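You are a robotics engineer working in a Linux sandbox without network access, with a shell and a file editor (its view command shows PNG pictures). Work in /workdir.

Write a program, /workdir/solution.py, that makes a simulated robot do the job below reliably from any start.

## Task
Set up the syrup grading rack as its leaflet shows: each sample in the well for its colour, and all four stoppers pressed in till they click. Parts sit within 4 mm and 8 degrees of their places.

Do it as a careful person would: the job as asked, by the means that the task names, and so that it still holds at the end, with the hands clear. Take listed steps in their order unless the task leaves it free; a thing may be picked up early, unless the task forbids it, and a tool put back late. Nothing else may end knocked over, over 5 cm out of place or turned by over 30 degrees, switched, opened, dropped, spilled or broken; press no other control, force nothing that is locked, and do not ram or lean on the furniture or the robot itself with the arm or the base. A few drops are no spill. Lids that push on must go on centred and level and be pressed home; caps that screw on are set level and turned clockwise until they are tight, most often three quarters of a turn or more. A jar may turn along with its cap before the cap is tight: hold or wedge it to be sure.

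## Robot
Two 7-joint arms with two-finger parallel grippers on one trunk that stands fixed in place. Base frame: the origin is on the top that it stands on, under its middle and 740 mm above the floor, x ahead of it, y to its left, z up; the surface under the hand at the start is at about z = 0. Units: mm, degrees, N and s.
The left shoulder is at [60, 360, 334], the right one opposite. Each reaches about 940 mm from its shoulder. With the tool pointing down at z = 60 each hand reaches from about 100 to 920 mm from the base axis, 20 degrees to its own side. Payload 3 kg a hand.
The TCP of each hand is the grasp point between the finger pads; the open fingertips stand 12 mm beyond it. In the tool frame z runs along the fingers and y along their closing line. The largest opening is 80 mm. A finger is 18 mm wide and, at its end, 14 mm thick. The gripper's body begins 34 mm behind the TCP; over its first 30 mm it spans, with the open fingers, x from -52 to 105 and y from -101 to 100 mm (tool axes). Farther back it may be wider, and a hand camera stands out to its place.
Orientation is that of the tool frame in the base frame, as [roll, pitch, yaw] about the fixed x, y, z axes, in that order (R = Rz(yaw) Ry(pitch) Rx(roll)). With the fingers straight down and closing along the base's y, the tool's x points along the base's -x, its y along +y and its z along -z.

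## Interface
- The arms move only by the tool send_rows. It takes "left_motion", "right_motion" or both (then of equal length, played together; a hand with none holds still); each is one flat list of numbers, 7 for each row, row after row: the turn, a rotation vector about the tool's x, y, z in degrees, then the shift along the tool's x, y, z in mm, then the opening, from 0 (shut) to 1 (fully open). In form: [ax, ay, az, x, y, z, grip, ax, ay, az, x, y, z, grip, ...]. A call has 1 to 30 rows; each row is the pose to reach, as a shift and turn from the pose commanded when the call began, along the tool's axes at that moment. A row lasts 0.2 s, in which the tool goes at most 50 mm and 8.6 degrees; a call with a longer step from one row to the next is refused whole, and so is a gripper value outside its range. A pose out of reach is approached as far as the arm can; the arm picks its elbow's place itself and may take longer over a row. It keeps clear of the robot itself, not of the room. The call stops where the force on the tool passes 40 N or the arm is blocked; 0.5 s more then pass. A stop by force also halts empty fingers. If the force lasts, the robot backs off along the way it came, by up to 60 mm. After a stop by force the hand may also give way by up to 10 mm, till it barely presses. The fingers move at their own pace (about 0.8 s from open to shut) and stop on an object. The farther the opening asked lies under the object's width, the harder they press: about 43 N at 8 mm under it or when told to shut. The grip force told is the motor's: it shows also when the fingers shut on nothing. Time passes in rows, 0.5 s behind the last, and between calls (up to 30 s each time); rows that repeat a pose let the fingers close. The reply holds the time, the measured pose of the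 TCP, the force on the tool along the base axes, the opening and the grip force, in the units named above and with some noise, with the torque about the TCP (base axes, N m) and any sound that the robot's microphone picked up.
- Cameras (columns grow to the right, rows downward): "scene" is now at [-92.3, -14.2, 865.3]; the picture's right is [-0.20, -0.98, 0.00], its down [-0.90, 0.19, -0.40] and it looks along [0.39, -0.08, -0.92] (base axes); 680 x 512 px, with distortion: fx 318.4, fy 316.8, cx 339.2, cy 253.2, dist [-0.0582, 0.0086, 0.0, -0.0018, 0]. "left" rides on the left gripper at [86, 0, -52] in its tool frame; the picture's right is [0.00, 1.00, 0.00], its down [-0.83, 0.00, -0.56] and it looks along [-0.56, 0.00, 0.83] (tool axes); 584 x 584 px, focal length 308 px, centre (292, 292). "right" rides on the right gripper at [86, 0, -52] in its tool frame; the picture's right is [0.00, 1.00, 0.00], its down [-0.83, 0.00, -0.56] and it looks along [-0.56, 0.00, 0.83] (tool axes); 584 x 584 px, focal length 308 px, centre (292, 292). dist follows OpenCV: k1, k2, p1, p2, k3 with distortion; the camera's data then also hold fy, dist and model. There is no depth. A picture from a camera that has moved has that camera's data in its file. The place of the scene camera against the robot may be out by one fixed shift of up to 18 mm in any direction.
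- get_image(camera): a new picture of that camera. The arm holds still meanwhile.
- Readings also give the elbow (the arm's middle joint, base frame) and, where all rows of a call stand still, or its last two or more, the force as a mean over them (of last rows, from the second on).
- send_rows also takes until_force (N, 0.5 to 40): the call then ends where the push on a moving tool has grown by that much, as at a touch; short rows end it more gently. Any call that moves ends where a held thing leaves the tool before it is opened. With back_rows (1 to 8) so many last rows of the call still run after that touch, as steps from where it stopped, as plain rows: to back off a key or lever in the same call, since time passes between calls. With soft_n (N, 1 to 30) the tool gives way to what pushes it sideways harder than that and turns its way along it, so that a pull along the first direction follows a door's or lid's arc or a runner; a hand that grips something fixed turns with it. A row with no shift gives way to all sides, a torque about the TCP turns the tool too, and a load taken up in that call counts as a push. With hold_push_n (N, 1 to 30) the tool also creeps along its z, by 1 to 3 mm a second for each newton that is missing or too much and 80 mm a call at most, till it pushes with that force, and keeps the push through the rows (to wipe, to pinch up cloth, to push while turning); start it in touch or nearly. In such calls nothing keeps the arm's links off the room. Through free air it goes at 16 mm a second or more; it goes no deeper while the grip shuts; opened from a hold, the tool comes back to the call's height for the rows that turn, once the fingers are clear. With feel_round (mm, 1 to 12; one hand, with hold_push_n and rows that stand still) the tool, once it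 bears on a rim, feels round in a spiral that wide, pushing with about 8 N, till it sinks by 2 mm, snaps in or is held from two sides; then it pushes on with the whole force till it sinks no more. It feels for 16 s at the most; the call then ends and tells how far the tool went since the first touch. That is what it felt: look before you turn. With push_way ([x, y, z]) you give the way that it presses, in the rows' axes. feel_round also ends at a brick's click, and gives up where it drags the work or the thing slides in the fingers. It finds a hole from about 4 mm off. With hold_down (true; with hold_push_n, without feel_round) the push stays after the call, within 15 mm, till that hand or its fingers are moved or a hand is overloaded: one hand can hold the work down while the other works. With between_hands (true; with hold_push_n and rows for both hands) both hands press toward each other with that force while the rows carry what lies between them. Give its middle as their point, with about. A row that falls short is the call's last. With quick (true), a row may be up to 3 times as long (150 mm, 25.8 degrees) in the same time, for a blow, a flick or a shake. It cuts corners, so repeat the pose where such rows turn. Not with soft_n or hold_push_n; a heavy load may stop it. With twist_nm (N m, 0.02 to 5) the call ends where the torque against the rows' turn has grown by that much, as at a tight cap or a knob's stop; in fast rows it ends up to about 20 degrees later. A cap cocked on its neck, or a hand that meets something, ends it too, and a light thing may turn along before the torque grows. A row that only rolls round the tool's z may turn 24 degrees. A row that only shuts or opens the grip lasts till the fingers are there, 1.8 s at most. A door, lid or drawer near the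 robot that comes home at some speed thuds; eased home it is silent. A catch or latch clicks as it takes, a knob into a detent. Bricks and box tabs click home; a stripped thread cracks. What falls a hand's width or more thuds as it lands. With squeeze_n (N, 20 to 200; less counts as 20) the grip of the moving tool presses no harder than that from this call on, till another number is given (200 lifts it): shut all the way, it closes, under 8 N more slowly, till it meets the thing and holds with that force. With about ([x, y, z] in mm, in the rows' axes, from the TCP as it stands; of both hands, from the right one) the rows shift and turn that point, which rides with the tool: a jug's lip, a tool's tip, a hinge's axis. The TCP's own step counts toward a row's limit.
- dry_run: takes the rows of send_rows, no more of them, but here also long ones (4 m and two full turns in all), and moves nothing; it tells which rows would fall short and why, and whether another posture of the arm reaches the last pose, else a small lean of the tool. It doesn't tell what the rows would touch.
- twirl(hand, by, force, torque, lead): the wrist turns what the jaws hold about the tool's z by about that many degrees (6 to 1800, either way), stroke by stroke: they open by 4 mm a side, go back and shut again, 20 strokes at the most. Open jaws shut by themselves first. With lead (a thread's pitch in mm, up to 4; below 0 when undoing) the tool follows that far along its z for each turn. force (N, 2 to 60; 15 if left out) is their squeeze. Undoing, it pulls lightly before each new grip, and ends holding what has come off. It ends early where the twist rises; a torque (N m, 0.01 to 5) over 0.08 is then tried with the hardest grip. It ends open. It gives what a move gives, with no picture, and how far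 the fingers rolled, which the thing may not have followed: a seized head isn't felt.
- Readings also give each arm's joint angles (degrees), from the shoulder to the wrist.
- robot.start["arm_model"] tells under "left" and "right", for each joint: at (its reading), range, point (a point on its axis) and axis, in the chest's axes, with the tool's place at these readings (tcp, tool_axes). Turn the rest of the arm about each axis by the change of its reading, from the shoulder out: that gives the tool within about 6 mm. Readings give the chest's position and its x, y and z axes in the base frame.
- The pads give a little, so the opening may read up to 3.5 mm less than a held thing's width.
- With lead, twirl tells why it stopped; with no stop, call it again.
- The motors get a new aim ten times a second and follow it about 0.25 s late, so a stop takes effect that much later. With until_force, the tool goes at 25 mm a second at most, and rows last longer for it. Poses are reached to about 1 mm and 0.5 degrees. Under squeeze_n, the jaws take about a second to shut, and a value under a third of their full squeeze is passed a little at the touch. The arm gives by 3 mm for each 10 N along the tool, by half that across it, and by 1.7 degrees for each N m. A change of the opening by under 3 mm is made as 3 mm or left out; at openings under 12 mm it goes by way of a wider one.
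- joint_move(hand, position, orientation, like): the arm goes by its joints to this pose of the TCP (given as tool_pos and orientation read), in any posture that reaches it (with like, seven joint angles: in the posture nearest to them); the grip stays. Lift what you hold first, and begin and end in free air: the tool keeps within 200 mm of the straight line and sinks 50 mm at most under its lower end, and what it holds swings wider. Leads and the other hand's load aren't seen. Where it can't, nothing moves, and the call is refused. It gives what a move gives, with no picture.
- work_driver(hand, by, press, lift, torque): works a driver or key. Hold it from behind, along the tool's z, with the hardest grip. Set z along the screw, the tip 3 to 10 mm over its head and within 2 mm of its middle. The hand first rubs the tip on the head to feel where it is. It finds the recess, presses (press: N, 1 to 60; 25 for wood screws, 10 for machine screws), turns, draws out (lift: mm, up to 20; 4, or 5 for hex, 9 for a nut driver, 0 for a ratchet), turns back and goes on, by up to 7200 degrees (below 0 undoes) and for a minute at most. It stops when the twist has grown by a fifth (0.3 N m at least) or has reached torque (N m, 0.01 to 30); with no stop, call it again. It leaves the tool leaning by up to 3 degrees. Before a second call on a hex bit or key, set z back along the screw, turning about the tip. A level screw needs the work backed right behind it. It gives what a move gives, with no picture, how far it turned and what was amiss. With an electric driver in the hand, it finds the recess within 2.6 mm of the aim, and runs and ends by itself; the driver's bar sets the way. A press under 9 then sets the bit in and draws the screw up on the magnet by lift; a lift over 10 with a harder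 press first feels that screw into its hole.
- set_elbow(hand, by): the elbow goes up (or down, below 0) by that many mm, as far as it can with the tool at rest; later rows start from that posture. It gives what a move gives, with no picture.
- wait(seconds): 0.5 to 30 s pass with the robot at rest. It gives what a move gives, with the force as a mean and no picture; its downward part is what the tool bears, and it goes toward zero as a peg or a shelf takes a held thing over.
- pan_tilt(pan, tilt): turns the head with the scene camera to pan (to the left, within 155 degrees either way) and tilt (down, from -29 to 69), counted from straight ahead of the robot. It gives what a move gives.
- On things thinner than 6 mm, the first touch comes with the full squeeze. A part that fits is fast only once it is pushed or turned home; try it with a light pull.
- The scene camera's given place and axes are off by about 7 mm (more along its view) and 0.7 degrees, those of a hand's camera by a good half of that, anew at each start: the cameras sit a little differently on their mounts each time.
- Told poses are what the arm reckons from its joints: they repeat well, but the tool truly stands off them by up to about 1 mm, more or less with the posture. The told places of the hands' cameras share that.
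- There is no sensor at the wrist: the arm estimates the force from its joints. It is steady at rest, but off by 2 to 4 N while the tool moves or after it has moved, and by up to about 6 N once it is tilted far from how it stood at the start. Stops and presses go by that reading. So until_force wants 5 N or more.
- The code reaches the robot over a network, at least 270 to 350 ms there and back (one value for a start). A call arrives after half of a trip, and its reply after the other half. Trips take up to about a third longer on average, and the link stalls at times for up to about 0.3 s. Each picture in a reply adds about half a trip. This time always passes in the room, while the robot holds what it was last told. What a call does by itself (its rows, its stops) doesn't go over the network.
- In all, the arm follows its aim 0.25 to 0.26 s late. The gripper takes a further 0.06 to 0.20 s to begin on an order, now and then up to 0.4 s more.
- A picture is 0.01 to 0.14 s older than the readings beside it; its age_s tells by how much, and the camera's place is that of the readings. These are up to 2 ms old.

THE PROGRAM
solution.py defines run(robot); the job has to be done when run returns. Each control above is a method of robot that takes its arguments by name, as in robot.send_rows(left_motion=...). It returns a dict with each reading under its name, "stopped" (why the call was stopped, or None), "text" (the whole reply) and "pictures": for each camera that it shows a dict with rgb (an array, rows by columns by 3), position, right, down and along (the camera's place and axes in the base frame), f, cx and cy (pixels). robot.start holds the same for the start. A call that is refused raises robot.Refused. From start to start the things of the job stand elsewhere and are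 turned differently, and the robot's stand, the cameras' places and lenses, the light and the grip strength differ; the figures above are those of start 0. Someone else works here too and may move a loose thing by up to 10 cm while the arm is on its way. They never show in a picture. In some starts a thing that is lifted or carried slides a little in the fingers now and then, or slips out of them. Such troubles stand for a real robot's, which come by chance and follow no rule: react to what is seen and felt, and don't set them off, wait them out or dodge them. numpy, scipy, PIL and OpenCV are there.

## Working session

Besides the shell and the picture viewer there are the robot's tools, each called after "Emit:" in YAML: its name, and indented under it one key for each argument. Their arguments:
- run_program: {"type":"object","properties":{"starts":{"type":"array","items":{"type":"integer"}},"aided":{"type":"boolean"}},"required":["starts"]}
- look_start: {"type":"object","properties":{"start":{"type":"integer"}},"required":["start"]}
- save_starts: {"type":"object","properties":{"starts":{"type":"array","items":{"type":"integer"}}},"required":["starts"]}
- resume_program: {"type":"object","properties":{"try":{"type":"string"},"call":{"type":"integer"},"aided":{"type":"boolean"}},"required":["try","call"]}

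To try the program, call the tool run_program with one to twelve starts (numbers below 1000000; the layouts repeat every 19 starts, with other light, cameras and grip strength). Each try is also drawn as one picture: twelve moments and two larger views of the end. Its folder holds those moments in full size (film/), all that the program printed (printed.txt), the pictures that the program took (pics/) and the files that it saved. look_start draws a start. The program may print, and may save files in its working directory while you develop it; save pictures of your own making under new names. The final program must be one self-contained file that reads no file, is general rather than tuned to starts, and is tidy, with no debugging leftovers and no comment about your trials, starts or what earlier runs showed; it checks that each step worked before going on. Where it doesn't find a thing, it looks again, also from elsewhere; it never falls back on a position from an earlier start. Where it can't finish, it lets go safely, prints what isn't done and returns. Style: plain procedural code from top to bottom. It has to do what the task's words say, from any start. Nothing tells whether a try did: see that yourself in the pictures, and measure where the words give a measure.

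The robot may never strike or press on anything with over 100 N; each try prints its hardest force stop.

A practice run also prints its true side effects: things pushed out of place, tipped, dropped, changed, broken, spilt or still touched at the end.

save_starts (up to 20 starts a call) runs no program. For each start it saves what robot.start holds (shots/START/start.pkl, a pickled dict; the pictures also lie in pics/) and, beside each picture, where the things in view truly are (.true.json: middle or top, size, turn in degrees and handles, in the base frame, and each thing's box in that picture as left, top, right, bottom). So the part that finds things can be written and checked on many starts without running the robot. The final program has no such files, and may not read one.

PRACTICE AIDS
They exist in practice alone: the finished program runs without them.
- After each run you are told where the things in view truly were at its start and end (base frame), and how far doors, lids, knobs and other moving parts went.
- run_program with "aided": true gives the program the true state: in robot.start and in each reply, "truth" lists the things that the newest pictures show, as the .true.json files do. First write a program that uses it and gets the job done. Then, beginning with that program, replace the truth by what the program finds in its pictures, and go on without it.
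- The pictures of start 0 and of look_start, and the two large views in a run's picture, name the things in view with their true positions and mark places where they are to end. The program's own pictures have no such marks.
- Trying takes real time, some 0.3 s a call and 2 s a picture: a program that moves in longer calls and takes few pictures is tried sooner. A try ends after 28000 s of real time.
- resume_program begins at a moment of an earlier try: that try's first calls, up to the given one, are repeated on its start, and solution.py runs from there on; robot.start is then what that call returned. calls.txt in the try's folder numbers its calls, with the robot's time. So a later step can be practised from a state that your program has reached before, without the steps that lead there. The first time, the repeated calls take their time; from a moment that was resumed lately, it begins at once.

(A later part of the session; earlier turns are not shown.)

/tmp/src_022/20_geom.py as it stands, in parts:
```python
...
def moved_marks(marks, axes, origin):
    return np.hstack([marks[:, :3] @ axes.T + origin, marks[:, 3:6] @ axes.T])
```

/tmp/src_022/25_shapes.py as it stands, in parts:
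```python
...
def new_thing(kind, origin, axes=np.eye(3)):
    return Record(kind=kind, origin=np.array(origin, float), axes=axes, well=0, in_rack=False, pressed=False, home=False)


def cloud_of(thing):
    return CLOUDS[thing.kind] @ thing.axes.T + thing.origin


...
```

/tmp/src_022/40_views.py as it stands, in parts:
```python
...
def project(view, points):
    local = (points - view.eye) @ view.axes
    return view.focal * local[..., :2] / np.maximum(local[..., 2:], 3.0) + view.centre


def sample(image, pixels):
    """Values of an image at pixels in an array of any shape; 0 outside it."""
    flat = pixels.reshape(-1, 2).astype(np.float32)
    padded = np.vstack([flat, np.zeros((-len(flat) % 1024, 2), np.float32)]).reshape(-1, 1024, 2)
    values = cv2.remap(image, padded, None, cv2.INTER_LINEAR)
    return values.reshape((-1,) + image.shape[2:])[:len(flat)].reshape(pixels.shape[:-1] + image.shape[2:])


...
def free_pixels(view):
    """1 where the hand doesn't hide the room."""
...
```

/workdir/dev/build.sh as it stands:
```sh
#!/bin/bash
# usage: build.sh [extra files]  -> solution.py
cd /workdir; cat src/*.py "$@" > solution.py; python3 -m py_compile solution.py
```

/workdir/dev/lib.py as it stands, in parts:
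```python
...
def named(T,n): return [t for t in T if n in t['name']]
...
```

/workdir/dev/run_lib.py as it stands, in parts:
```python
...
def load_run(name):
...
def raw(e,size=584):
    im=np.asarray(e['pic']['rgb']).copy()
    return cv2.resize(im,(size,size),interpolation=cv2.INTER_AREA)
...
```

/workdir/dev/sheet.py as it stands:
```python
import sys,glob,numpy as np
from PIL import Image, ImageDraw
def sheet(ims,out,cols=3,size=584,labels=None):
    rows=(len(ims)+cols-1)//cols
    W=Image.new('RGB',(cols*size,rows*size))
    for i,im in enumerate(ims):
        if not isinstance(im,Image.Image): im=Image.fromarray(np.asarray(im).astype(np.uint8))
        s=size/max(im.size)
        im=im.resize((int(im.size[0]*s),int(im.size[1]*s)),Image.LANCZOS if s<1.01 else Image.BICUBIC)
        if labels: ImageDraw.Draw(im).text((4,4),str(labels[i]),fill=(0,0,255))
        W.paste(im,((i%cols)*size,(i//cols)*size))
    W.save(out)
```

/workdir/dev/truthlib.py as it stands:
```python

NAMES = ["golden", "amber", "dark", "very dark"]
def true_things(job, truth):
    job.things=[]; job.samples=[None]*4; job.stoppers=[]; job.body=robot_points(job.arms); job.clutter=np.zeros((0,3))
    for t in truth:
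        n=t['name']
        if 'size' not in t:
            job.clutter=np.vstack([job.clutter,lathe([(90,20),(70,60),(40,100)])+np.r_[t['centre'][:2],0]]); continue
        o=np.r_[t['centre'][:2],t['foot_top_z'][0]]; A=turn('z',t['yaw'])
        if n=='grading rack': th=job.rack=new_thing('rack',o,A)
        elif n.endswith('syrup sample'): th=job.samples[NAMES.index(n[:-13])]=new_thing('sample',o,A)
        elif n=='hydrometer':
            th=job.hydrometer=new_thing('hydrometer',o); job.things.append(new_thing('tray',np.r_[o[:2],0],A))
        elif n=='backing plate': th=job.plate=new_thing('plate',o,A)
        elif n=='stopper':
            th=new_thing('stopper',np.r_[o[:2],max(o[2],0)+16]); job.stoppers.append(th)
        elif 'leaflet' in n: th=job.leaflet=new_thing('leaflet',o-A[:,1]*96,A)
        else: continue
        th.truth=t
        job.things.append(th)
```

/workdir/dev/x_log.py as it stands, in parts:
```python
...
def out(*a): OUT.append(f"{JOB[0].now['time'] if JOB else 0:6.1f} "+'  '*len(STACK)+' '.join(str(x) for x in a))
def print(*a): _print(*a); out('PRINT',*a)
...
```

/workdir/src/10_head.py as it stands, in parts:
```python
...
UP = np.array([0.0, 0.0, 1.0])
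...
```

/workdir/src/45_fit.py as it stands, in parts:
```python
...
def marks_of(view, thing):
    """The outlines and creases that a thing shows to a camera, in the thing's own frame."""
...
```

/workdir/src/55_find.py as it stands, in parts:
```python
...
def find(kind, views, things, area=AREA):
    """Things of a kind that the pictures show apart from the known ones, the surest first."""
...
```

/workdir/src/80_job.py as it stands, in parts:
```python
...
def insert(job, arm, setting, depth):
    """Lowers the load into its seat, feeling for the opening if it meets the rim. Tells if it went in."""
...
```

```bash
cd /workdir && cat src/80_job.py dev/x_log.py dev/x_drop.py dev/run_lib.py dev/ts.sh
```

```text
# ---------------------------------------------------------------- moving one part

def close_looks(job, plan):
    """Comes down to a thing and takes pictures of it from a few sides, the last from right over its grasp."""
    arm, hover, views = plan.arm, plan.out[-1], []
    points, boxes = obstacles(job, arm), hand_boxes(plan.opening)
    go_straight(job, arm, hover)
    round_it = [np.r_[0, 0, height, angle, 0] for height in (45, 110) for angle in (40, -40, 22, -22)]
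    over_it = [np.r_[reach * way(hover[3]) + height * UP, 0, 0] for reach, height in ((80, 40), (60, 90), (0, 70))]
    for changes in [round_it] + [over_it] * (plan.hold.thing.kind != "plate"):
        for change in changes:
            poses = leg(hover, hover + change)
            if all(gap_at(boxes, pose, points) > 6 for pose in poses) \
                    and posture_after(arm, joints_now(job, arm), poses, points) is not None and reachable(job, arm, poses):
                follow(job, arm, poses)
                views.append(look(job, arm))
                go_straight(job, arm, hover)
                break
    return views + [look(job, arm)]


def relocate(job, thing, views):
    """Updates a thing's pose from close pictures."""
    sights = sights_of(thing, views, job.things)
    if thing.in_rack:
        found = fit_in_rack(job, thing, views)
    elif thing.kind == "stopper":
        found = fit_stopper(thing, sights, 4)
    elif tilt_of(thing) > 15:
        found = fit_fallen(thing, sights)
        found.axes = tipped(bearing(found.axes[:, 2]), tilt_of(found))  # the fingers will roll it square
    else:
        found = fit(thing, sights, SPREADS[thing.kind], (4, 2.5, 1.5, 1.2))
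    if found.score < 0.35 or found.support[-1] < 0.2:
        job.doubted.append(thing.origin)
        raise Setback(f"the {thing.kind} isn't at {thing.origin.round()}")
    thing.origin, thing.axes = found.origin, found.axes


def check_neighbours(job, thing, views):
    """Makes sure that the loose things round a thing still stand where they were."""
    for other in job.things:
        if other.kind in COUNTS and other is not thing and not other.in_rack and length(other.origin - thing.origin) < 200:
            sights = plain_sights(other, views, job.things, 0.7)
            if sights and fit(other, sights, SPREADS[other.kind], (3, 2, 1.2)).support.max() < 0.2:
                raise Setback(f"the {other.kind} isn't at {other.origin.round()} any more")


def feasible(job, plan):
    return reachable(job, plan.arm, plan.out[::-1] + plan.out[1:] + plan.carry)


def prepare(job, wanted, wary):
    """Brings a hand over a thing, or over one that is in its way, and returns a plan that suits what it sees there."""
    views = []
    for _ in range(10):
        plan = plan_for(job, wanted)
        arm, thing = plan.arm, plan.hold.thing
        make_room(job, arm)
        if swung(job, arm, plan.above) and feasible(job, plan):
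            set_opening(job, arm, plan.opening)
            views = views[-3:] + close_looks(job, plan)
            relocate(job, thing, views)
            if wary:
                check_neighbours(job, thing, views)
            plan = best_transfer(job, thing, plan.settings_for, plan.search.replace("coarse", "fine"), plan)
            if plan is None:
                continue
            arm.opening = plan.opening
            if feasible(job, plan):
                return plan
        job.failures.append((arm, plan.grasp))
    raise Setback(f"no grasp of the {wanted.kind} is in reach")


def holding(job, arm):
    return arm.load is not None and width_now(job, arm) > arm.load.width / 2


def take(job, plan):
    """Grasps a thing and lifts it."""
    arm, thing = plan.arm, plan.hold.thing
    start = shifted(plan.grasp, 18 * UP)
    follow(job, arm, leg(pose_now(job, arm), plan.out[-1]) + [pose for pose in plan.out[::-1] if pose[2] > start[2]] + [start])
    send(job, arm, leg(start, plan.grasp, 4.0), until_force=10)
    if length(pose_now(job, arm)[:3] - plan.grasp[:3]) < 2.5:
        set_opening(job, arm, 0.0)
    if arm.opening > 0 or abs(width_now(job, arm) + 1 - plan.width) > (12 if plan.search == "sweep" else 3.5):
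        job.failures.append((arm, plan.grasp))
        set_opening(job, arm, plan.opening)
        follow(job, arm, [pose for pose in plan.out if pose[2] > pose_now(job, arm)[2]])
        raise Setback(f"the fingers didn't get hold of the {thing.kind}")
    arm.load, plan.hold.width = plan.hold, width_now(job, arm)
    thing.in_rack = thing.home = False
    follow(job, arm, plan.out[1:])


def look_at_load(job, arm):
    """Takes a picture with the load in the hand, and heeds it if the load has slid. Returns the picture."""
    view, hold, thing = look(job, arm), arm.load, arm.load.thing
    if not holding(job, arm):
        raise Setback(f"the {thing.kind} slipped out of the fingers")
    thing.origin, thing.axes = view.place + view.tool @ hold.origin, view.tool @ hold.axes
    if thing.kind != "plate":
        sights, pad = sights_of(thing, [view], []), view.place + 3 * view.tool[:, 2]
        frame = np.array([np.cross(view.tool[:, 1], UP), view.tool[:, 1], UP]).T
        kept = fit(thing, sights, [0.7, 0.3, 0.7, 0.01, 0.7, 0.01], (2, 1.2), frame)
        by_neck = thing.kind == "sample" and width_now(job, arm) < hold.width - 3
        slides = product((0, 4), (0, 20, -20, 45, -45, 90, -90, 180)) if thing.kind == "stopper" else \
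            product(np.arange(0, 21, 4) + 16 * by_neck, (0, 7, -7, 15, -15))
        guesses = [new_thing(thing.kind, pad + swivel @ (thing.origin - pad) - drop * UP, swivel @ thing.axes)
                   for drop, swivel in ((drop, spin(angle * frame[:, 1])) for drop, angle in slides)]
        slid = max((fit(guess, sights, [1.5, 0.3, 1.5, 0.01, 5, 0.01], (3, 2, 1.2), frame) for guess in guesses),
                   key=lambda found: found.score)
        if by_neck or slid.score > kept.score + (0.08 if thing.kind == "stopper" else 0.15):
            thing.origin, thing.axes, hold.width = slid.origin, slid.axes, width_now(job, arm)
            hold.origin, hold.axes = view.tool.T @ (thing.origin - view.place) * [1, 0, 1], view.tool.T @ thing.axes
    return view


def setting_near(job, arm, pose):
    """The tool pose next to this one that seats the load."""
    settings = [setting for setting, _ in settings_in_rack(job, arm.load)]
    if not settings:
        raise Setback(f"the {arm.load.thing.kind} has turned in the fingers")
    setting = min(settings, key=lambda setting: abs(wrap(setting[3] - pose[3])))
    return np.r_[setting[:3], pose[3] + wrap(setting[3] - pose[3]), setting[4]]


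def lower(job, arm, height, force, pace=2.5):
    """Straight down to a height of the TCP, or till the push has grown by a force."""
    pose = pose_now(job, arm)
    send(job, arm, leg(pose, at_height(pose, height), max(pace, (pose[2] - height) / 23)), until_force=force)


def feel_round(job, arm):
    """Pushes straight down and feels round for an opening."""
    send(job, arm, [pose_now(job, arm)] * 3, hold_push_n=10, feel_round=4, push_way=(-UP @ tool_now(job, arm)[1]).tolist())


def insert(job, arm, setting, depth):
    """Lowers the load into its seat, feeling for the opening if it meets the rim. Tells if it went in."""
    def above():
        return pose_now(job, arm)[2] - setting[2]

    lower(job, arm, setting[2] - 8, 7)
    if above() > depth - 4 and holding(job, arm):
        feel_round(job, arm)
        if 2.5 < above() < depth - 4:
            lower(job, arm, setting[2] - 8, 7)
    return above() < depth - 4


def release(job, arm):
    """Opens the fingers a little and lifts them off."""
    set_opening(job, arm, min(80.0, arm.load.width + 12))
    arm.load = None
    rise(job, arm, pose_now(job, arm)[2] + 60)


def press_stopper(job, arm, stopper):
    """Presses a stopper with the shut fingertips till it clicks."""
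    points = obstacles(job, arm, stopper)
    top = stopper.origin + (CAP_HALF + tips_below(0)) * UP
    poses = [np.r_[top, pose_now(job, arm)[3] + angle, 0.0] for angle in (0, 45, -45, 90, -90, 180)]
    pose = min(poses, key=lambda pose: pose_cost(pose, 0.0, points) + posture_cost(arm, natural_joints(arm, pose)))
    set_opening(job, arm, 0.0)
    reach(job, arm, shifted(pose, 30 * UP))
    lower(job, arm, pose[2] - 4, 6)
    lower(job, arm, pose[2] - 16, 27, 1.0)
    rise(job, arm, pose[2] + 60)


def put_in_rack(job, arm, setting):
    """Carries the load to its seat, puts it in and checks it."""
    thing = arm.load.thing
    depth = STOPPER_FOOT - CAP_HALF if thing.kind == "stopper" else RACK_TOP - RACK_FLOOR
    for _ in range(3):
        hover = shifted(setting, (depth + 24) * UP)
        beside = shifted(hover, 40 * job.rack.axes[:, 1])
        if thing.kind == "plate" and gap_at(carried_boxes(arm), beside, obstacles(job, arm)) > 14:
            hover = beside
        travel(job, arm, hover)
        rack = fit_rack(job, job.rack, [look_at_load(job, arm)])
        if rack.score < 0.3:
            raise Setback("the rack isn't where it was")
        move_rack(job, rack)
        setting, job.clicked = setting_near(job, arm, setting), False
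        go_straight(job, arm, shifted(setting, (depth + 16) * UP), 10.0)
        if insert(job, arm, setting, depth):
            break
        rise(job, arm, setting[2] + depth + 24)
    else:
        raise Setback(f"the {thing.kind} doesn't go in")
    if thing.kind == "stopper" and not job.clicked:
        lower(job, arm, pose_now(job, arm)[2] - 12, 22, 1.5)
    release(job, arm)
    thing.origin, thing.axes, thing.in_rack = seat_of(job, thing.kind, thing.well), job.rack.axes, True
    if thing.kind == "stopper" and not job.clicked:
        press_stopper(job, arm, thing)
    thing.pressed = job.clicked or thing.kind != "stopper"
    if thing.kind != "stopper":
        set_opening(job, arm, 60.0)
    if thing.kind == "plate":
        go_straight(job, arm, shifted(pose_now(job, arm), 70 * UP - 60 * job.rack.axes[:, 1]))
    if not check_seat(job, thing, [look(job, arm)]) or not thing.home:
        raise Setback(f"the {thing.kind} isn't home")


def put_down(job, arm, pose):
    """Sets the load down by touch, about at a pose."""
    travel(job, arm, shifted(pose, 30 * UP))
    lower(job, arm, pose[2] - 10, 5)
    if pose_now(job, arm)[2] > pose[2] + 12 and holding(job, arm):
        raise Setback(f"the {arm.load.thing.kind} doesn't get down at {pose[:2].round()}")
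    release(job, arm)


def places_for_load(job, arm):
    """Where to put the load away, the best first: bare places, unless it is the plate, and where it was taken."""
    points, pick = obstacles(job, arm), Record(width=arm.load.width, grasp=pose_now(job, arm))
    settings = settings_on_table(job, arm.load) if arm.load.thing.kind in ("sample", "stopper") else []
    return [pose for _, pose in ranked_settings(arm, pick, settings, points, {})[:6]] + [arm.load.taken_at]


def put_away(job, arm):
    """Sets down what a hand holds, at worst right where it is."""
    rise(job, arm, pose_now(job, arm)[2] + 40)
    for pose in places_for_load(job, arm):
        try:
            if holding(job, arm):
                return put_down(job, arm, pose)
        except Setback as setback:
            print("looking for another place:", setback)
    if holding(job, arm):
        lower(job, arm, tips_below(pose_now(job, arm)[4]) + 2, 5)
        release(job, arm)


def let_go(job):
    """Puts away what a hand still holds, and takes both hands up."""
    for arm in job.arms:
        try:
            if holding(job, arm):
                put_away(job, arm)
            arm.load = None
            if not arm.parked:
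                rise(job, arm, HIGH)
        except Setback as setback:
            print(setback)


def do_step(job, kind, well, wary):
    """Puts one part into its seat, or one that is hard to take onto a better place."""
    loose = [thing for thing in job.things if thing.kind == kind and not thing.home
             and (thing.well == well or kind == "stopper" and not thing.in_rack)]
    if not loose:
        raise Setback(f"no {kind} for it is in sight")
    thing = max(loose, key=lambda thing: 1000 * thing.in_rack - tilt_of(thing)
                + min(200.0, length(job.body[:, :2] - thing.origin[:2]).min()))
    thing.well = well
    plan = prepare(job, thing, wary)
    take(job, plan)
    if plan.settings_for is settings_in_rack:
        put_in_rack(job, plan.arm, plan.setting)
    else:
        put_down(job, plan.arm, plan.setting)
        look_round(job)


# ---------------------------------------------------------------- the job

GRADES = ("golden", "amber", "dark", "very dark")
STEPS = ([("sample", well, f"the {grade} sample") for well, grade in enumerate(GRADES)]
         + [("stopper", well, f"the stopper of the {grade} sample") for well, grade in enumerate(GRADES)]
         + [("hydrometer", 0, "the hydrometer"), ("plate", 0, "the backing plate")])
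TRIES = (10, 14, 18)  # for each step, up to the end of each round


def open_steps(job):
    return [step for step in STEPS if at_home(job, *step[:2]) is None]


def next_step(job, tries, limit):
    """The first open step that has tries left. A stopper has to wait for its sample."""
    return next((step for step in open_steps(job)
                 if tries[step] < limit and (step[0] != "stopper" or at_home(job, "sample", step[1]))), None)


def work(job):
    """Takes the leaflet's steps in order and looks round after each setback. Each round ends with a check of all."""
    tries = dict.fromkeys(STEPS, 0)
    for limit in TRIES:
        while step := next_step(job, tries, limit):
            tries[step], before = tries[step] + 1, job.now
            try:
                do_step(job, *step[:2], wary=tries[step] == 1)
            except Setback as setback:
                print(f"{step[2]}: {setback}")
                tries[step] += 3 * (job.now is before)  # with nothing to try, only a few more looks are of use
                let_go(job)
                look_round(job)
        look_round(job)
        if not open_steps(job):
            return


def run(robot):
    arms = [new_arm(robot.start, hand) for hand in HANDS]
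    job = Record(robot=robot, now=robot.start, arms=arms, body=robot_points(arms), things=[], rack=None,
                 hues=HUES.copy(), clutter=np.zeros((0, 3)), bare=[], failures=[], doubted=[], clicked=False,
                 elsewhere=cycle(SHIFTS))
    for shift in [np.zeros(5)] + SHIFTS:
        try:
            views = get_bearings(job, shift)
        except Setback as setback:
            print("looking again:", setback)
        else:
            look_round(job, views)
            work(job)
            break
    let_go(job)
    undone = [name for _, _, name in open_steps(job)]
    print("not done: " + ", ".join(undone) if undone else "the rack is set up")


import pickle, time, traceback
np.set_printoptions(precision=1, suppress=True, linewidth=170)
LOG=[]; OUT=[]; STACK=[]; JOB=[]; TRUTH=[]
_print=print
def out(*a): OUT.append(f"{JOB[0].now['time'] if JOB else 0:6.1f} "+'  '*len(STACK)+' '.join(str(x) for x in a))
def print(*a): _print(*a); out('PRINT',*a)
def remember(tr):
    for t in tr:
        for k in [k for k,o in enumerate(TRUTH) if o['name']==t['name'] and (t['name']!='stopper' or length(np.subtract(o['centre'],t['centre']))<10)][::-1]: TRUTH.pop(k)
        TRUTH.append(t)
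def vs(th):
    c=[t for t in TRUTH if {'sample':'syrup sample','tray':'stopper tray'}.get(th.kind,th.kind) in t['name'] and ('tray' in t['name'])==(th.kind=='tray')]
    m=th.origin+th.axes@{'sample':[0,0,36.5],'stopper':[0,0,-5],'hydrometer':[0,0,65.5],'plate':[0,0,45],'rack':[0,0,20],'leaflet':[0,96,133],'tray':[0,-3,15]}[th.kind]
    s=f"{th.kind[:4]}{th.well} {th.origin} t{tilt_of(th):.0f} s{getattr(th,'score',0):.2f}{' H' if th.home else ' R' if th.in_rack else ''}"
    if not c: return s
    t=min(c,key=lambda t:length(t['centre']-m))
    return s+f" err{m-t['centre']} t{t['tilt']} {t['name'][:6]}"
def look(job,arm):
    r=job.robot.get_image(camera=arm.hand); tr=r.get('truth',[]); remember(tr)
    LOG.append(dict(tag='survey' if 'survey' in STACK else 'calib' if 'get_bearings' in STACK else (STACK[-1],),cam=arm.hand,pic=r['pictures'][arm.hand],truth=tr,now={k:v for k,v in job.now.items() if k not in('pictures','truth','text')}))
    out('look',len(LOG)-1)
    return view_of(r['pictures'][arm.hand], arm, *tool_now(job, arm), width_now(job, arm))
def state(job,arm):
    n=job.now; extra=[l for l in n['text'].split('\n') if not l.startswith(('left_','right_','time','chest','head')) and 'allow a turn' not in l]
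    return f"{pose_now(job,arm)} F{n[arm.hand+'_ft_force']} M{n[arm.hand+'_moment']} w{n[arm.hand+'_grip_width']} "+' '.join(extra).replace('the force on the tool changed by as much as was asked; the commanded pose now lies on the row\'s line, as far along as the tool got','F')[:220]
def show_plan(p): return None if p is None else f"{p.arm.hand} {p.search} {p.settings_for.__name__[9:]} c{p.cost:.0f} g{p.grasp} o{p.opening} a{p.aside} s{p.setting}"
def traced(name,after=None):
    f=globals()[name]
    def g(*a,**k):
        if a and hasattr(a[0],'robot') and not JOB: JOB.append(a[0])
        STACK.append(name)
        try: r=f(*a,**k)
        except Setback as e:
            if not hasattr(e,'told'): e.told=1; out('SETBACK in',name,e)
            raise
        finally: STACK.pop()
        if after: out(name,after(r,*a))
        return r
    globals()[name]=g
for n in ('survey','get_bearings','close_looks','put_in_rack','put_down','press_stopper','let_go','check_neighbours'): traced(n)
traced('take_stock',lambda r,job,v:str(r)+''.join('\n          '+vs(t) for t in job.things if not t.home)+f'\n          bare {[s for s,_ in job.bare]} clutter {len(job.clutter)}')
traced('plan_for',lambda r,job,t:vs(t)+' '+show_plan(r))
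traced('prepare',lambda r,*a:show_plan(r))
traced('relocate',lambda r,job,t,v:vs(t))
traced('take',lambda r,job,p:state(job,p.arm))
traced('look_at_load',lambda r,job,arm:vs(arm.load.thing))
traced('fit_rack',lambda r,*a:vs(r))
traced('setting_near',lambda r,*a:r)
traced('lower',lambda r,job,arm,*a:state(job,arm))
traced('feel_round',lambda r,job,arm,*a:state(job,arm))
traced('check_seat',lambda r,job,t,v:f'{r} '+vs(t))
traced('calibrate',lambda r,arm,*a:f'{r} {arm.mount}')
LIMIT=[1100]
class Wrap:
    def __init__(s,r): s.r=r; s.start=r.start; s.Refused=r.Refused; s.n=0
    def __getattr__(s,k):
        f=getattr(s.r,k)
        def g(**a):
            s.n+=1
            if s.n>LIMIT[0]: raise RuntimeError('call limit')
            try: r=f(**a)
            except s.Refused as e: out('REFUSED',k,str(e)[:150]); raise
            t=r['text']
            if k=='dry_run' and 'fall short' in t: out('DRY',t[:420].replace('\n',' ').replace('hand would fall short','').split('degrees')[0])
            if k=='send_rows' and 'until_force' not in a and 'hold_push_n' not in a and (r['stopped'] or 'heard' in t or 'short' in t): out('SEND',' '.join(l for l in t.split('\n') if not l.startswith(('left_','right_','time','chest','head')) and 'allow a turn' not in l)[:200])
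            if k=='send_rows' and STACK[-1:]==['take'] and 'until_force' in a and (r['stopped'] or 'short' in t): out('TAKESTOP',r['stopped'],t[-200:])
            return r
        return g
SNAP={}
_do_step=do_step
def do_step(job,*a,**k):
    r=job.robot; job.robot=None; now=job.now; job.now={k:v for k,v in now.items() if k not in('pictures','truth')}
    SNAP[r.n]=pickle.dumps(job); job.robot=r; job.now=now; out('STEP',a[:2],'call',r.n)
    return _do_step(job,*a,**k)
_run=run
def run(robot):
    remember(robot.start.get('truth',[]))
    try: _run(Wrap(robot))
    except Exception: print(traceback.format_exc()[-700:])
    finally:
        pickle.dump(SNAP,open('snap.pkl','wb')); pickle.dump((robot.start,LOG),open('log.pkl','wb')); pickle.dump([a.mount for a in JOB[0].arms],open('mounts.pkl','wb')); open('out.txt','w').write('\n'.join(OUT)+'\n')

DROP={('sample',0):1,('sample',1):1,('sample',3):1,('stopper',2):1,('hydrometer',0):1}
_put=put_in_rack
def put_in_rack(job,arm,setting):
    th=arm.load.thing; key=(th.kind,th.well)
    if DROP.get(key):
        DROP[key]-=1; rng=np.random.default_rng(int(abs(setting[0])*100))
        poses,_=find_route(arm,joints_now(job,arm),pose_now(job,arm),shifted(setting,48*UP),obstacles(job,arm),carried_boxes(arm))
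        n=max(3,int(len(poses)*rng.uniform(0.45,0.8))); poses=poses[:min(n,26)]
        poses=[p+[0,0,0,0,min(20,4*i)] for i,p in enumerate(poses)]
        m=rows_for(job,arm,poses); v=m[arm.hand+'_motion']
        for k in (1,2): v[-1-7*(k-1)]=0.7
        job.now=job.robot.send_rows(**m); arm.opening=56; arm.heading=pose_now(job,arm,poses[-1][3])[3]
        job.now=job.robot.wait(seconds=1); out('DROPPED',key,pose_now(job,arm)); arm.load=None
        raise Setback('dropped on purpose')
    return _put(job,arm,setting)
from lib import *
def load_run(name):
    st,L=pickle.load(open(f'/workdir/runs/{name}/log.pkl','rb'))
    arms=[new_arm(st,h) for h in HANDS]
    job=Record(now=st,arms=arms,failures=[],things=[],body=robot_points(arms),hues=HUES.copy(),clutter=np.zeros((0,3)),bare=[],doubted=[],clicked=False)
    for a,m in zip(job.arms,pickle.load(open(f'/workdir/runs/{name}/mounts.pkl','rb'))): a.mount=m
    for e in L:
        a=job.arms[HANDS.index(e['cam'])]; n=e['now']
        e['view']=view_of(e['pic'],a,np.array(n[a.hand+'_tool_pos']),turn('xyz',n[a.hand+'_orientation']),n[a.hand+'_grip_width'])
    return job,L
def raw(e,size=584):
    im=np.asarray(e['pic']['rgb']).copy()
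    return cv2.resize(im,(size,size),interpolation=cv2.INTER_AREA)
def stocked(name,idx=range(8)):
    """job after the first stock-taking, with the samples put into the rack"""
    job,L=load_run(name)
    views=[L[i]['view'] for i in idx]
    job.rack=thing_of([t for e in L[:8] for t in named(e['truth'],'grading rack')][0]); job.things=[job.rack]
    take_stock(job,views)
    for t in job.things:
        if t.kind=='sample': t.origin,t.axes=seat_of(job,'sample',t.well),job.rack.axes; t.home=t.in_rack=t.pressed=True
    return job,L
def show_plan(p): return None if p is None else f"{p.arm.hand} {p.search} {p.settings_for.__name__[9:]} c{p.cost:.0f} g{p.grasp} o{p.opening} a{p.aside} s{p.setting} j{p.joints.round()}"
def cached(name):
    f=f'/tmp/job_{name}.pkl'
    if not os.path.exists(f):
        job,L=stocked(name); job.now=None; pickle.dump(job,open(f,'wb'))
    return pickle.load(open(f,'rb'))
def stopper_near(job,p): return min((t for t in job.things if t.kind=='stopper'),key=lambda t:length(t.origin[:2]-np.array(p)))
def snap(name,call):
    job=pickle.loads(pickle.load(open(f'/workdir/runs/{name}/snap.pkl','rb'))[call]); return job
def plan_map(job,extra=(),size=520,centre=(330,0),half=420):
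    im=np.full((size,size,3),255,np.uint8); k=size/(2*half)
    def px(P): return np.c_[size/2-(P[:,1]-centre[1])*k,size/2-(P[:,0]-centre[0])*k].round().astype(int)
    for P,col in [(job.body,(150,150,150)),(job.clutter,(0,160,0))]+[(cloud_of(t),{'sample':(255,120,0),'stopper':(150,0,0),'rack':(170,130,90)}.get(t.kind,(80,80,255))) for t in job.things]+[(P,(255,0,255)) for P in extra]:
        for p in px(P): cv2.circle(im,tuple(p.tolist()),1,col,-1)
    return im
#!/bin/bash
# usage: ts.sh run from to [width]   trace without routine lines; stock lines only for tilted or doubtful things
awk -v a=$2 -v b=$3 '/^ *[0-9]+\.[0-9] /{t=$1+0} t>=a && t<=b' /workdir/runs/$1/out.txt | grep -v 'check_seat True.* H \|bare \[\|tray0\|leaf0\|   rack0\|fit_rack\|setting_near\|PRINT\|look [0-9]*$\|take_stock True\|^          .*\] t[0-4] s0.[5-9]' | sed 's/stopped in row [0-9]* ([a-z]* hand)//; s/  */ /g; s/\[ /[/g; s/\. /  /g;s/  */ /g; s/ M\[[^]]*\]//' | cut -c1-${4:-190}
```

```bash
cd /workdir && ls runs | tail -8 && grep -n "hydr" runs/024_start61/out.txt | grep -v "^[0-9]*:          " | cut -c1-200 | head -60
```

```text
022_start38
022_start45
022_start51
022_start52
022_start54
023_start60
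024_start61
024_start65
448:1153.0 STEP ('hydrometer', 0) call 554
449:1153.0   plan_for hydr0 [ 333.2 -200.1    5.8] t0 s0.57 err[ 0.5  0.  -0.7] t0 hydrom left coarse in_rack c9 g[ 333.7 -199.8  115.8  -90.     0. ] o25.4 a0 s[370.6 -26.7 126.  -86.3   0.1]
453:1173.8   relocate hydr0 [ 332.5 -200.1    6.6] t0 s0.57 err[-0.3 -0.2  0.1] t0 hydrom
456:1188.3 DROPPED ('hydrometer', 0) [361.1 -70.1 200.4 -85.9  19.8]
457:1188.3 PRINT the hydrometer: dropped on purpose
482:1219.0 STEP ('hydrometer', 0) call 595
483:1219.0     SETBACK in plan_for neither hand gets at the hydrometer at [ 369. -112.   14.]
484:1219.0 PRINT the hydrometer: neither hand gets at the hydrometer at [ 369. -112.   14.]
509:1262.3 STEP ('hydrometer', 0) call 613
510:1262.3     SETBACK in plan_for neither hand gets at the hydrometer at [ 369. -111.   13.]
511:1262.3 PRINT the hydrometer: neither hand gets at the hydrometer at [ 369. -111.   13.]
536:1306.4 STEP ('hydrometer', 0) call 631
537:1306.4     SETBACK in plan_for neither hand gets at the hydrometer at [ 369. -111.   13.]
538:1306.4 PRINT the hydrometer: neither hand gets at the hydrometer at [ 369. -111.   13.]
628:1478.2 STEP ('hydrometer', 0) call 708
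629:1478.2   plan_for hydr0 [ 369.1 -111.5   13.5] t89 s0.83 err[ 0.2 -0.5  0.2] t90 hydrom right coarse in_rack c51 g[ 382.9 -221.9   22.6   97.1  -28. ] o25.4 a0 s[366.5 -20.2 127.4 123.7  61.5]
633:1513.3   relocate hydr0 [ 369.5 -110.9   14. ] t89 s0.83 err[0.7 0.1 0.6] t90 hydrom
637:1530.5   look_at_load hydr0 [378.7 -38.   61.2] t6 s0.83 err[ 1.9 -3.9 -2.7] t0 hydrom
644:1558.7   check_seat False hydr0 [371.3 -25.9  16. ] t0 s0.83 R err[-11.1  93.   64.5] t96 hydrom
645:1558.7   SETBACK in put_in_rack the hydrometer isn't home
646:1558.7 PRINT the hydrometer: the hydrometer isn't home
663:1592.5   check_seat False hydr0 [370.4 -27.   16. ] t1 s0.83 R err[-10.8  92.1  64.5] t96 hydrom
723:1677.8 STEP ('hydrometer', 0) call 795
724:1677.8   plan_for hydr0 [404.7 -57.2  22.6] t96 s0.83 err[ 0.9  0.4 -0.8] t96 hydrom left fine on_table c116 g[ 368.4 -159.4   17.9 -109.5    6. ] o25.4 a0 s[ 222.2    3.8   20.9 -100.     0.3]
728:1713.5   relocate hydr0 [403.6 -57.   24.7] t96 s0.83 err[0.  0.6 0.6] t96 hydrom
756:1765.8 STEP ('hydrometer', 0) call 836
757:1765.8   plan_for hydr0 [241.9 109.1   8. ] t91 s0.76 err[-0.9 -1.3 -1. ] t90 hydrom left coarse in_rack c54 g[ 221.8   -0.4   18.1 -280.4  -28. ] o25.4 a0 s[ 361.1  -33.3  127.1 -146.3   62.8]
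761:1801.3   relocate hydr0 [241.9 110.1   9.2] t90 s0.76 err[-0.5 -0.4  1.6] t90 hydrom
765:1819.7   look_at_load hydr0 [361.1 -32.2  62.4] t6 s0.76 err[-4.9 -3.7 -1.5] t1 hydrom
767:1819.7     SETBACK in setting_near the hydrometer has turned in the fingers
768:1819.7 PRINT the hydrometer: the hydrometer has turned in the fingers
794:1877.2 STEP ('hydrometer', 0) call 886
795:1877.2   plan_for hydr0 [243.6 109.2   8.7] t91 s0.78 err[-0.8 -1.1 -0. ] t90 hydrom left coarse in_rack c54 g[ 222.5   -0.1   18.1 -281.   -28. ] o25.4 a0 s[ 362.   -32.6  127.2 -146.3   62.6]
799:1914.3   relocate hydr0 [243.2 110.2   8.9] t89 s0.78 err[-0.7 -0.2  1.7] t90 hydrom
803:1933.0   look_at_load hydr0 [361.8 -33.1  63. ] t7 s0.78 err[-5.7 -4.  -0.9] t0 hydrom
805:1933.0     SETBACK in setting_near the hydrometer has turned in the fingers
806:1933.0 PRINT the hydrometer: the hydrometer has turned in the fingers
832:1990.1 STEP ('hydrometer', 0) call 936
833:1990.1   plan_for hydr0 [244.9 109.8   8.8] t91 s0.75 err[ 0.1 -1.5  0. ] t90 hydrom left coarse in_rack c54 g[ 223.1    0.6   18.1 -281.3  -28. ] o25.4 a0 s[ 361.9  -32.6  127.2 -146.3   62.7]
837:2027.4   relocate hydr0 [244.6 111.2   8.9] t90 s0.75 err[ 0.3 -0.2  1.2] t90 hydrom
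841:2046.0   look_at_load hydr0 [370.1 -27.1  43.9] t2 s0.75 err[  1.4   0.3 -20.7] t0 hydrom
846:2058.4   check_seat True hydr0 [370.6 -26.   16. ] t0 s0.75 H err[-0.5  0.4 -0.5] t0 hydrom
863:2090.7   check_seat True hydr0 [371.2 -26.7  16. ] t0 s0.75 H err[ 0.2 -0.4 -0.5] t0 hydrom
```

```bash
cd /workdir && dev/build.sh dev/x_log.py && cat dev/lib.py | head -60; sed -n '629,646p;757,768p;833,846p' runs/024_start61/out.txt | cut -c1-220
```

```text
import sys,glob,pickle,json,time,os
sys.path.insert(0,'/workdir/dev')
from sheet import *
for f in sorted(glob.glob('/workdir/src/*.py'))+['/workdir/dev/truthlib.py']: exec(compile(open(f).read(),f,'exec'))
np.set_printoptions(precision=1,suppress=True,linewidth=170)
def start_truth(s):
    d={}
    for c in ['scene','left','right']:
        for t in json.load(open(f'/workdir/shots/{s}/pics/000_{c}.true.json'))['things']: d[(t['name'],tuple(t['centre']))]=t
    return list(d.values())
def offline_job(s):
    st=pickle.load(open(f'/workdir/shots/{s}/start.pkl','rb'))
    job=Record(now=st,arms=[new_arm(st,h) for h in HANDS],failures=[])
    true_things(job,start_truth(s)); return job
LOGS={0:'011_start0',1:'010_start1',7:'010_start7',19:'014_start19',31:'014_start31',35:'014_start35',20:'014_start20',26:'014_start26',24:'014_start24',5:'007_start5',13:'007_start13',16:'007_start16'}
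for d in sorted(glob.glob('/workdir/runs/*/log.pkl')):
    n=d.split('/')[-2]
    if int(n[:3])>14: LOGS[int(n.split('start')[1])]=n
def load(s):
    st,L=pickle.load(open(f'/workdir/runs/{LOGS[s]}/log.pkl','rb'))
    job=Record(now=st,arms=[new_arm(st,h) for h in HANDS],failures=[],things=[])
    f=f'/workdir/dev/mounts/{s}.npy'
    if os.path.exists(f):
        m=np.load(f)
        for a,x in zip(job.arms,m): a.mount=x[4:]; a.rack=x[:4]
    for e in L:
        if e['cam']!='scene':
            a=job.arms[HANDS.index(e['cam'])]; n=e['now']
            e['view']=view_of(e['pic'],a,np.array(n[a.hand+'_tool_pos']),turn('xyz',n[a.hand+'_orientation']),n[a.hand+'_grip_width'])
    T=[]
    for e in L:
        if e['tag'] in('scene','survey','calib'):
            for t in e['truth']:
                if not any(o['name']==t['name'] and (t['name']!='stopper' or length(np.subtract(o['centre'],t['centre']))<10) for o in T): T.append(t)
    return job,L,T
def named(T,n): return [t for t in T if n in t['name']]
def crop(e,centre,half_mm,size=600,pts=(),cols=((255,0,0),(0,255,0),(0,0,255),(255,0,255))):
    v=e['view']; c=project(v,np.array(centre,float)); h=half_mm*v.focal/((np.array(centre)-v.eye)@v.axes[:,2]); k=size/(2*h)
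    M=np.array([[k,0,-k*(c[0]-h)],[0,k,-k*(c[1]-h)]]); z=cv2.warpAffine(np.asarray(e['pic']['rgb']),M,(size,size),flags=cv2.INTER_CUBIC)
    for P,col in zip(pts,cols):
        q=(P if P.shape[1]==2 else project(v,P[:,:3]))
        for p in q@M[:,:2].T+M[:,2]:
            if np.abs(p).max()<5000: cv2.circle(z,(int(round(p[0])),int(round(p[1]))),1+(size>400),col,-1)
    return z
def tags(L,*k): return [e for e in L if tuple(e['tag'][:len(k)])==k]
def thing_of(t):
    n=t['name']; o=np.r_[t['centre'][:2],t['foot_top_z'][0]]
    k='sample' if 'syrup sample' in n else {'stopper':'stopper','hydrometer':'hydrometer','backing plate':'plate','grading rack':'rack'}[n]
    return new_thing(k,o+16.5*UP*(k=='stopper'),turn('z',t['yaw']))
def overlay(e,th,half,size=380):
    v=e['view']; m=moved_marks(marks_of(v,th),th.axes,th.origin)
    return crop(e,np.vstack(parts_of(th)).mean(0),half,size,[m],[(0,255,0)])
1478.2   plan_for hydr0 [ 369.1 -111.5   13.5] t89 s0.83 err[ 0.2 -0.5  0.2] t90 hydrom right coarse in_rack c51 g[ 382.9 -221.9   22.6   97.1  -28. ] o25.4 a0 s[366.5 -20.2 127.4 123.7  61.5]
1506.2     look 200
1511.3     look 201
1513.3     look 202
1513.3   relocate hydr0 [ 369.5 -110.9   14. ] t89 s0.83 err[0.7 0.1 0.6] t90 hydrom
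1513.3 prepare right fine in_rack c51 g[ 383.6 -222.5   23.1   97.2  -30. ] o25.4 a0 s[366.5 -20.2 128.6 123.7  59.5]
1523.0 take [ 383.3 -221.8   77.7   97.1  -29.7] F[0.1, -1.5, -2.0] M[0.11, 0.01, -0.05] w5.9 
1530.5     look 203
1530.5   look_at_load hydr0 [378.7 -38.   61.2] t6 s0.83 err[ 1.9 -3.9 -2.7] t0 hydrom
1530.5   fit_rack rack0 [375.9  86.7  -0. ] t0 s0.45 err[-0.1  0.7 -0. ] t0 gradin
1530.5   setting_near [366.1 -18.4 133.  123.6  53. ]
1535.9   lower [366.4 -18.4 153.1 123.6  53.2] F[1.1, -3.7, 0.3] M[0.09, 0.11, 0.39] w5.9 stopped in row 13 (right hand): F
1553.1   feel_round [365.8 -18.5 152.3 122.6  53.6] F[2.4, -2.8, 9.4] M[0.01, 0.1, 0.24] w6.1 the right tool went since the first touch: [-0.7, -0.5, -1.0]
1554.6   lower [365.3 -18.2 151.9 123.6  53.3] F[-0.2, -1.2, -0.9] M[-0.04, 0.01, 0.37] w6.1 stopped in row 3 (right hand): F
1558.7   look 204
1558.7   check_seat False hydr0 [371.3 -25.9  16. ] t0 s0.83 R err[-11.1  93.   64.5] t96 hydrom
1558.7   SETBACK in put_in_rack the hydrometer isn't home
1558.7 PRINT the hydrometer: the hydrometer isn't home
1765.8   plan_for hydr0 [241.9 109.1   8. ] t91 s0.76 err[-0.9 -1.3 -1. ] t90 hydrom left coarse in_rack c54 g[ 221.8   -0.4   18.1 -280.4  -28. ] o25.4 a0 s[ 361.1  -33.3  127.1 -146.3   62.8]
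1794.4     look 240
1799.2     look 241
1801.3     look 242
1801.3   relocate hydr0 [241.9 110.1   9.2] t90 s0.76 err[-0.5 -0.4  1.6] t90 hydrom
1801.3 prepare left fine in_rack c54 g[ 222.4   -0.7   18.1 -280.   -30. ] o25.4 a0 s[ 364.   -31.3  128.6 -146.3   59.6]
1811.0 take [ 222.3   -0.9   73.1 -279.6  -30.2] F[-2.5, -0.4, 1.7] M[0.06, -0.15, -0.34] w5.7 
1819.7     look 243
1819.7   look_at_load hydr0 [361.1 -32.2  62.4] t6 s0.76 err[-4.9 -3.7 -1.5] t1 hydrom
1819.7   fit_rack rack0 [375.4  85.4  -0. ] t0 s0.73 err[-0.6 -0.6 -0. ] t0 gradin
1819.7     SETBACK in setting_near the hydrometer has turned in the fingers
1819.7 PRINT the hydrometer: the hydrometer has turned in the fingers
1990.1   plan_for hydr0 [244.9 109.8   8.8] t91 s0.75 err[ 0.1 -1.5  0. ] t90 hydrom left coarse in_rack c54 g[ 223.1    0.6   18.1 -281.3  -28. ] o25.4 a0 s[ 361.9  -32.6  127.2 -146.3   62.7]
2020.5     look 264
2025.3     look 265
2027.4     look 266
2027.4   relocate hydr0 [244.6 111.2   8.9] t90 s0.75 err[ 0.3 -0.2  1.2] t90 hydrom
2027.4 prepare left fine in_rack c54 g[ 223.5    0.7   18.1 -280.8  -30. ] o25.4 a0 s[ 363.5  -31.6  128.5 -146.3   59.7]
2037.2 take [ 223.9    0.9   73.1 -280.7  -30. ] F[-1.7, -0.5, 0.8] M[0.25, -0.18, -0.3] w6.1 
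2046.0     look 267
2046.0   look_at_load hydr0 [370.1 -27.1  43.9] t2 s0.75 err[  1.4   0.3 -20.7] t0 hydrom
2046.0   fit_rack rack0 [375.7  85.5  -0. ] t0 s0.73 err[-0.3 -0.5 -0. ] t0 gradin
2046.0   setting_near [ 359.2  -34.7  148.1 -146.4   62. ]
2053.8   lower [ 359.6  -34.2  140.2 -146.    62.3] F[-1.1, -2.8, 0.5] M[0.32, 0.25, 0.34] w6.1 
2058.4   look 268
2058.4   check_seat True hydr0 [370.6 -26.   16. ] t0 s0.75 H err[-0.5  0.4 -0.5] t0 hydrom
```

```bash
cd /workdir && cat > /tmp/h1.py <<'E'
import sys; sys.path.insert(0,'/workdir/dev')
from run_lib import *
job,L=load_run('024_start61')
ims=[]
for i in (203,243,267):
    e=L[i]; t=named(e['truth'],'hydrometer')[0]
    th=new_thing('hydrometer',np.array(t['centre'])-65.5*UP)
    im=raw(e); v=e['view']
    for p in project(v,moved_marks(marks_of(v,th),th.axes,th.origin)[:,:3]):
        if np.abs(p).max()<3000: cv2.circle(im,tuple(p.round().astype(int).tolist()),1,(0,255,0),-1)
    im[free_pixels(v)==0]//=2
    ims.append(cv2.resize(im,(480,480)))
cv2.imwrite('/tmp/a.png',np.hstack(ims)[...,::-1])
E
python3 /tmp/h1.py
```

```text
(no output)
```

View /tmp/a.png

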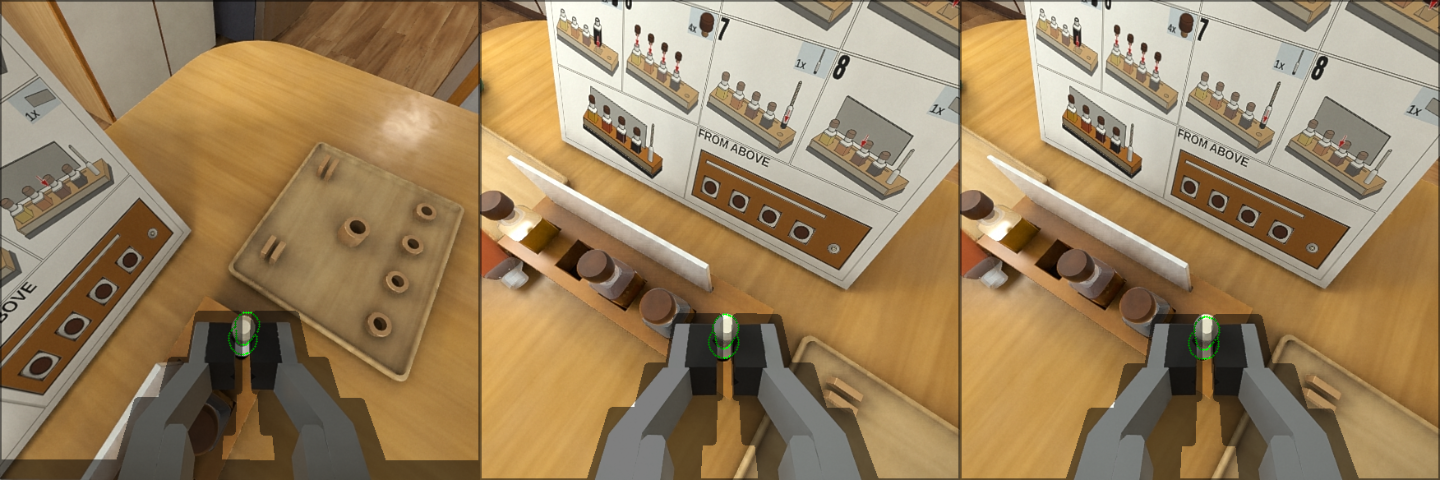

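```bash
cd /workdir && cat > /tmp/h2.py <<'E'
import sys,re; sys.path.insert(0,'/workdir/dev')
from run_lib import *
for name in ('024_start61','024_start65','023_start60','022_start38','022_start51'):
    job,L=load_run(name)
    lines=open(f'/workdir/runs/{name}/out.txt').read().split('\n')
    for a,b in zip(lines,lines[1:]):
        if 'look_at_load' in b and 'SETBACK' not in b and ' look ' in a and 'plat' not in b:
            i=int(a.split()[-1]); m=re.search(r'look_at_load (\w+)\d \[([^\]]*)\]',b)
            kind={'samp':'sample','stop':'stopper','hydr':'hydrometer'}[m[1]]
            th=new_thing(kind,np.array(m[2].split(),float)); v=L[i]['view']
            lean=np.degrees(np.arctan2(v.tool[2,0],-v.tool[2,2]))
            print(name[-2:],kind[:4],'lean %.0f'%lean,'share %.2f'%sample(free_pixels(v),project(v,cloud_of(th))).mean(),'marks',int(sample(free_pixels(v),project(v,moved_marks(marks_of(v,th),th.axes,th.origin)[:,:3])).sum()),b[b.find(' err'):][:30])
E
python3 /tmp/h2.py | sort -k2,2 -k4,4n | awk '{k=$2" "$4; if(c[k]++<2) print}'
```

```text
38 hydr lean -3 share 0.89 marks 96  err[0.1 0.7 1.1] t1 hydrom
51 hydr lean -0 share 0.87 marks 97  err[-0.6 -0.2  1.3] t0 hydrom
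60 hydr lean 0 share 0.82 marks 94  err[-0.4  0.5  0.5] t0 hydrom
61 hydr lean 59 share 0.49 marks 40  err[ 1.9 -3.9 -2.7] t0 hydrom
61 hydr lean 60 share 0.16 marks 11  err[-5.7 -4.  -0.9] t0 hydrom
61 hydr lean 60 share 0.21 marks 11  err[-4.9 -3.7 -1.5] t1 hydrom
65 hydr lean 61 share 0.19 marks 11  err[-1.2 -1.2  1.4] t0 hydrom
65 samp lean -41 share 0.82 marks 94  err[-1.9  0.2 -0.3] t1 amber 
61 samp lean -36 share 0.83 marks 127  err[ 2.1  0.3 -1.6] t0 golden
61 samp lean -31 share 0.80 marks 97  err[ 1.  -1.7 -0.4] t2 very d
51 samp lean -12 share 0.85 marks 186  err[-0.5  0.1  0.3] t0 dark s
51 samp lean -3 share 0.83 marks 183  err[ 0.   0.8 -1.4] t1 golden
38 samp lean -0 share 0.66 marks 101  err[ 1.3 -0.6 30.1] t1 golden
38 samp lean -0 share 0.66 marks 103  err[ 0.6 -0.5 26.2] t0 golden
38 samp lean 0 share 0.66 marks 98  err[ 0.8  1.  27.8] t1 golden
51 samp lean 0 share 0.88 marks 181  err[ 0.3  0.8 -0.2] t1 amber 
61 samp lean 21 share 0.85 marks 167  err[-0.1  0.9 -1.2] t1 dark s
38 samp lean 34 share 0.86 marks 143  err[ 0.  -0.4  0.2] t1 amber 
60 samp lean 60 share 0.75 marks 143  err[-0.5  0.7 -1.8] t1 very d
61 stop lean -41 share 0.67 marks 75  err[0.1 0.6 0.4] t1 stoppe
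65 stop lean -20 share 0.73 marks 67  err[ 0.  -0.2  1. ] t0 stoppe
38 stop lean -12 share 0.67 marks 62  err[-1.  -2.4 -0.1] t1 stoppe
38 stop lean -9 share 0.67 marks 65  err[0.1 0.3 0.3] t0 stoppe
51 stop lean -9 share 0.73 marks 64  err[-0.5 -0.5  1.4] t0 stoppe
61 stop lean -6 share 0.67 marks 64  err[-1.4 -0.6  0.6] t1 stoppe
38 stop lean -0 share 0.67 marks 60  err[ 0.6 -0.3  0.4] t0 stoppe
51 stop lean -0 share 0.72 marks 64  err[-0.5  0.9  0. ] t1 stoppe
61 stop lean 0 share 0.64 marks 60  err[ 1.   0.8 -0.9] t1 stoppe
60 stop lean 3 share 0.66 marks 56  err[ 0.2  0.1 -1.5] t0 stoppe
60 stop lean 3 share 0.66 marks 57  err[-0.2  0.7  0.4] t0 stoppe
51 stop lean 6 share 0.73 marks 63  err[0.5 0.6 0.6] t0 stoppe
51 stop lean 30 share 0.72 marks 52  err[-0.9  0.9 -0.8] t1 stoppe
38 stop lean 54 share 0.69 marks 50  err[0.3 0.2 2.4] t1 stoppe
```

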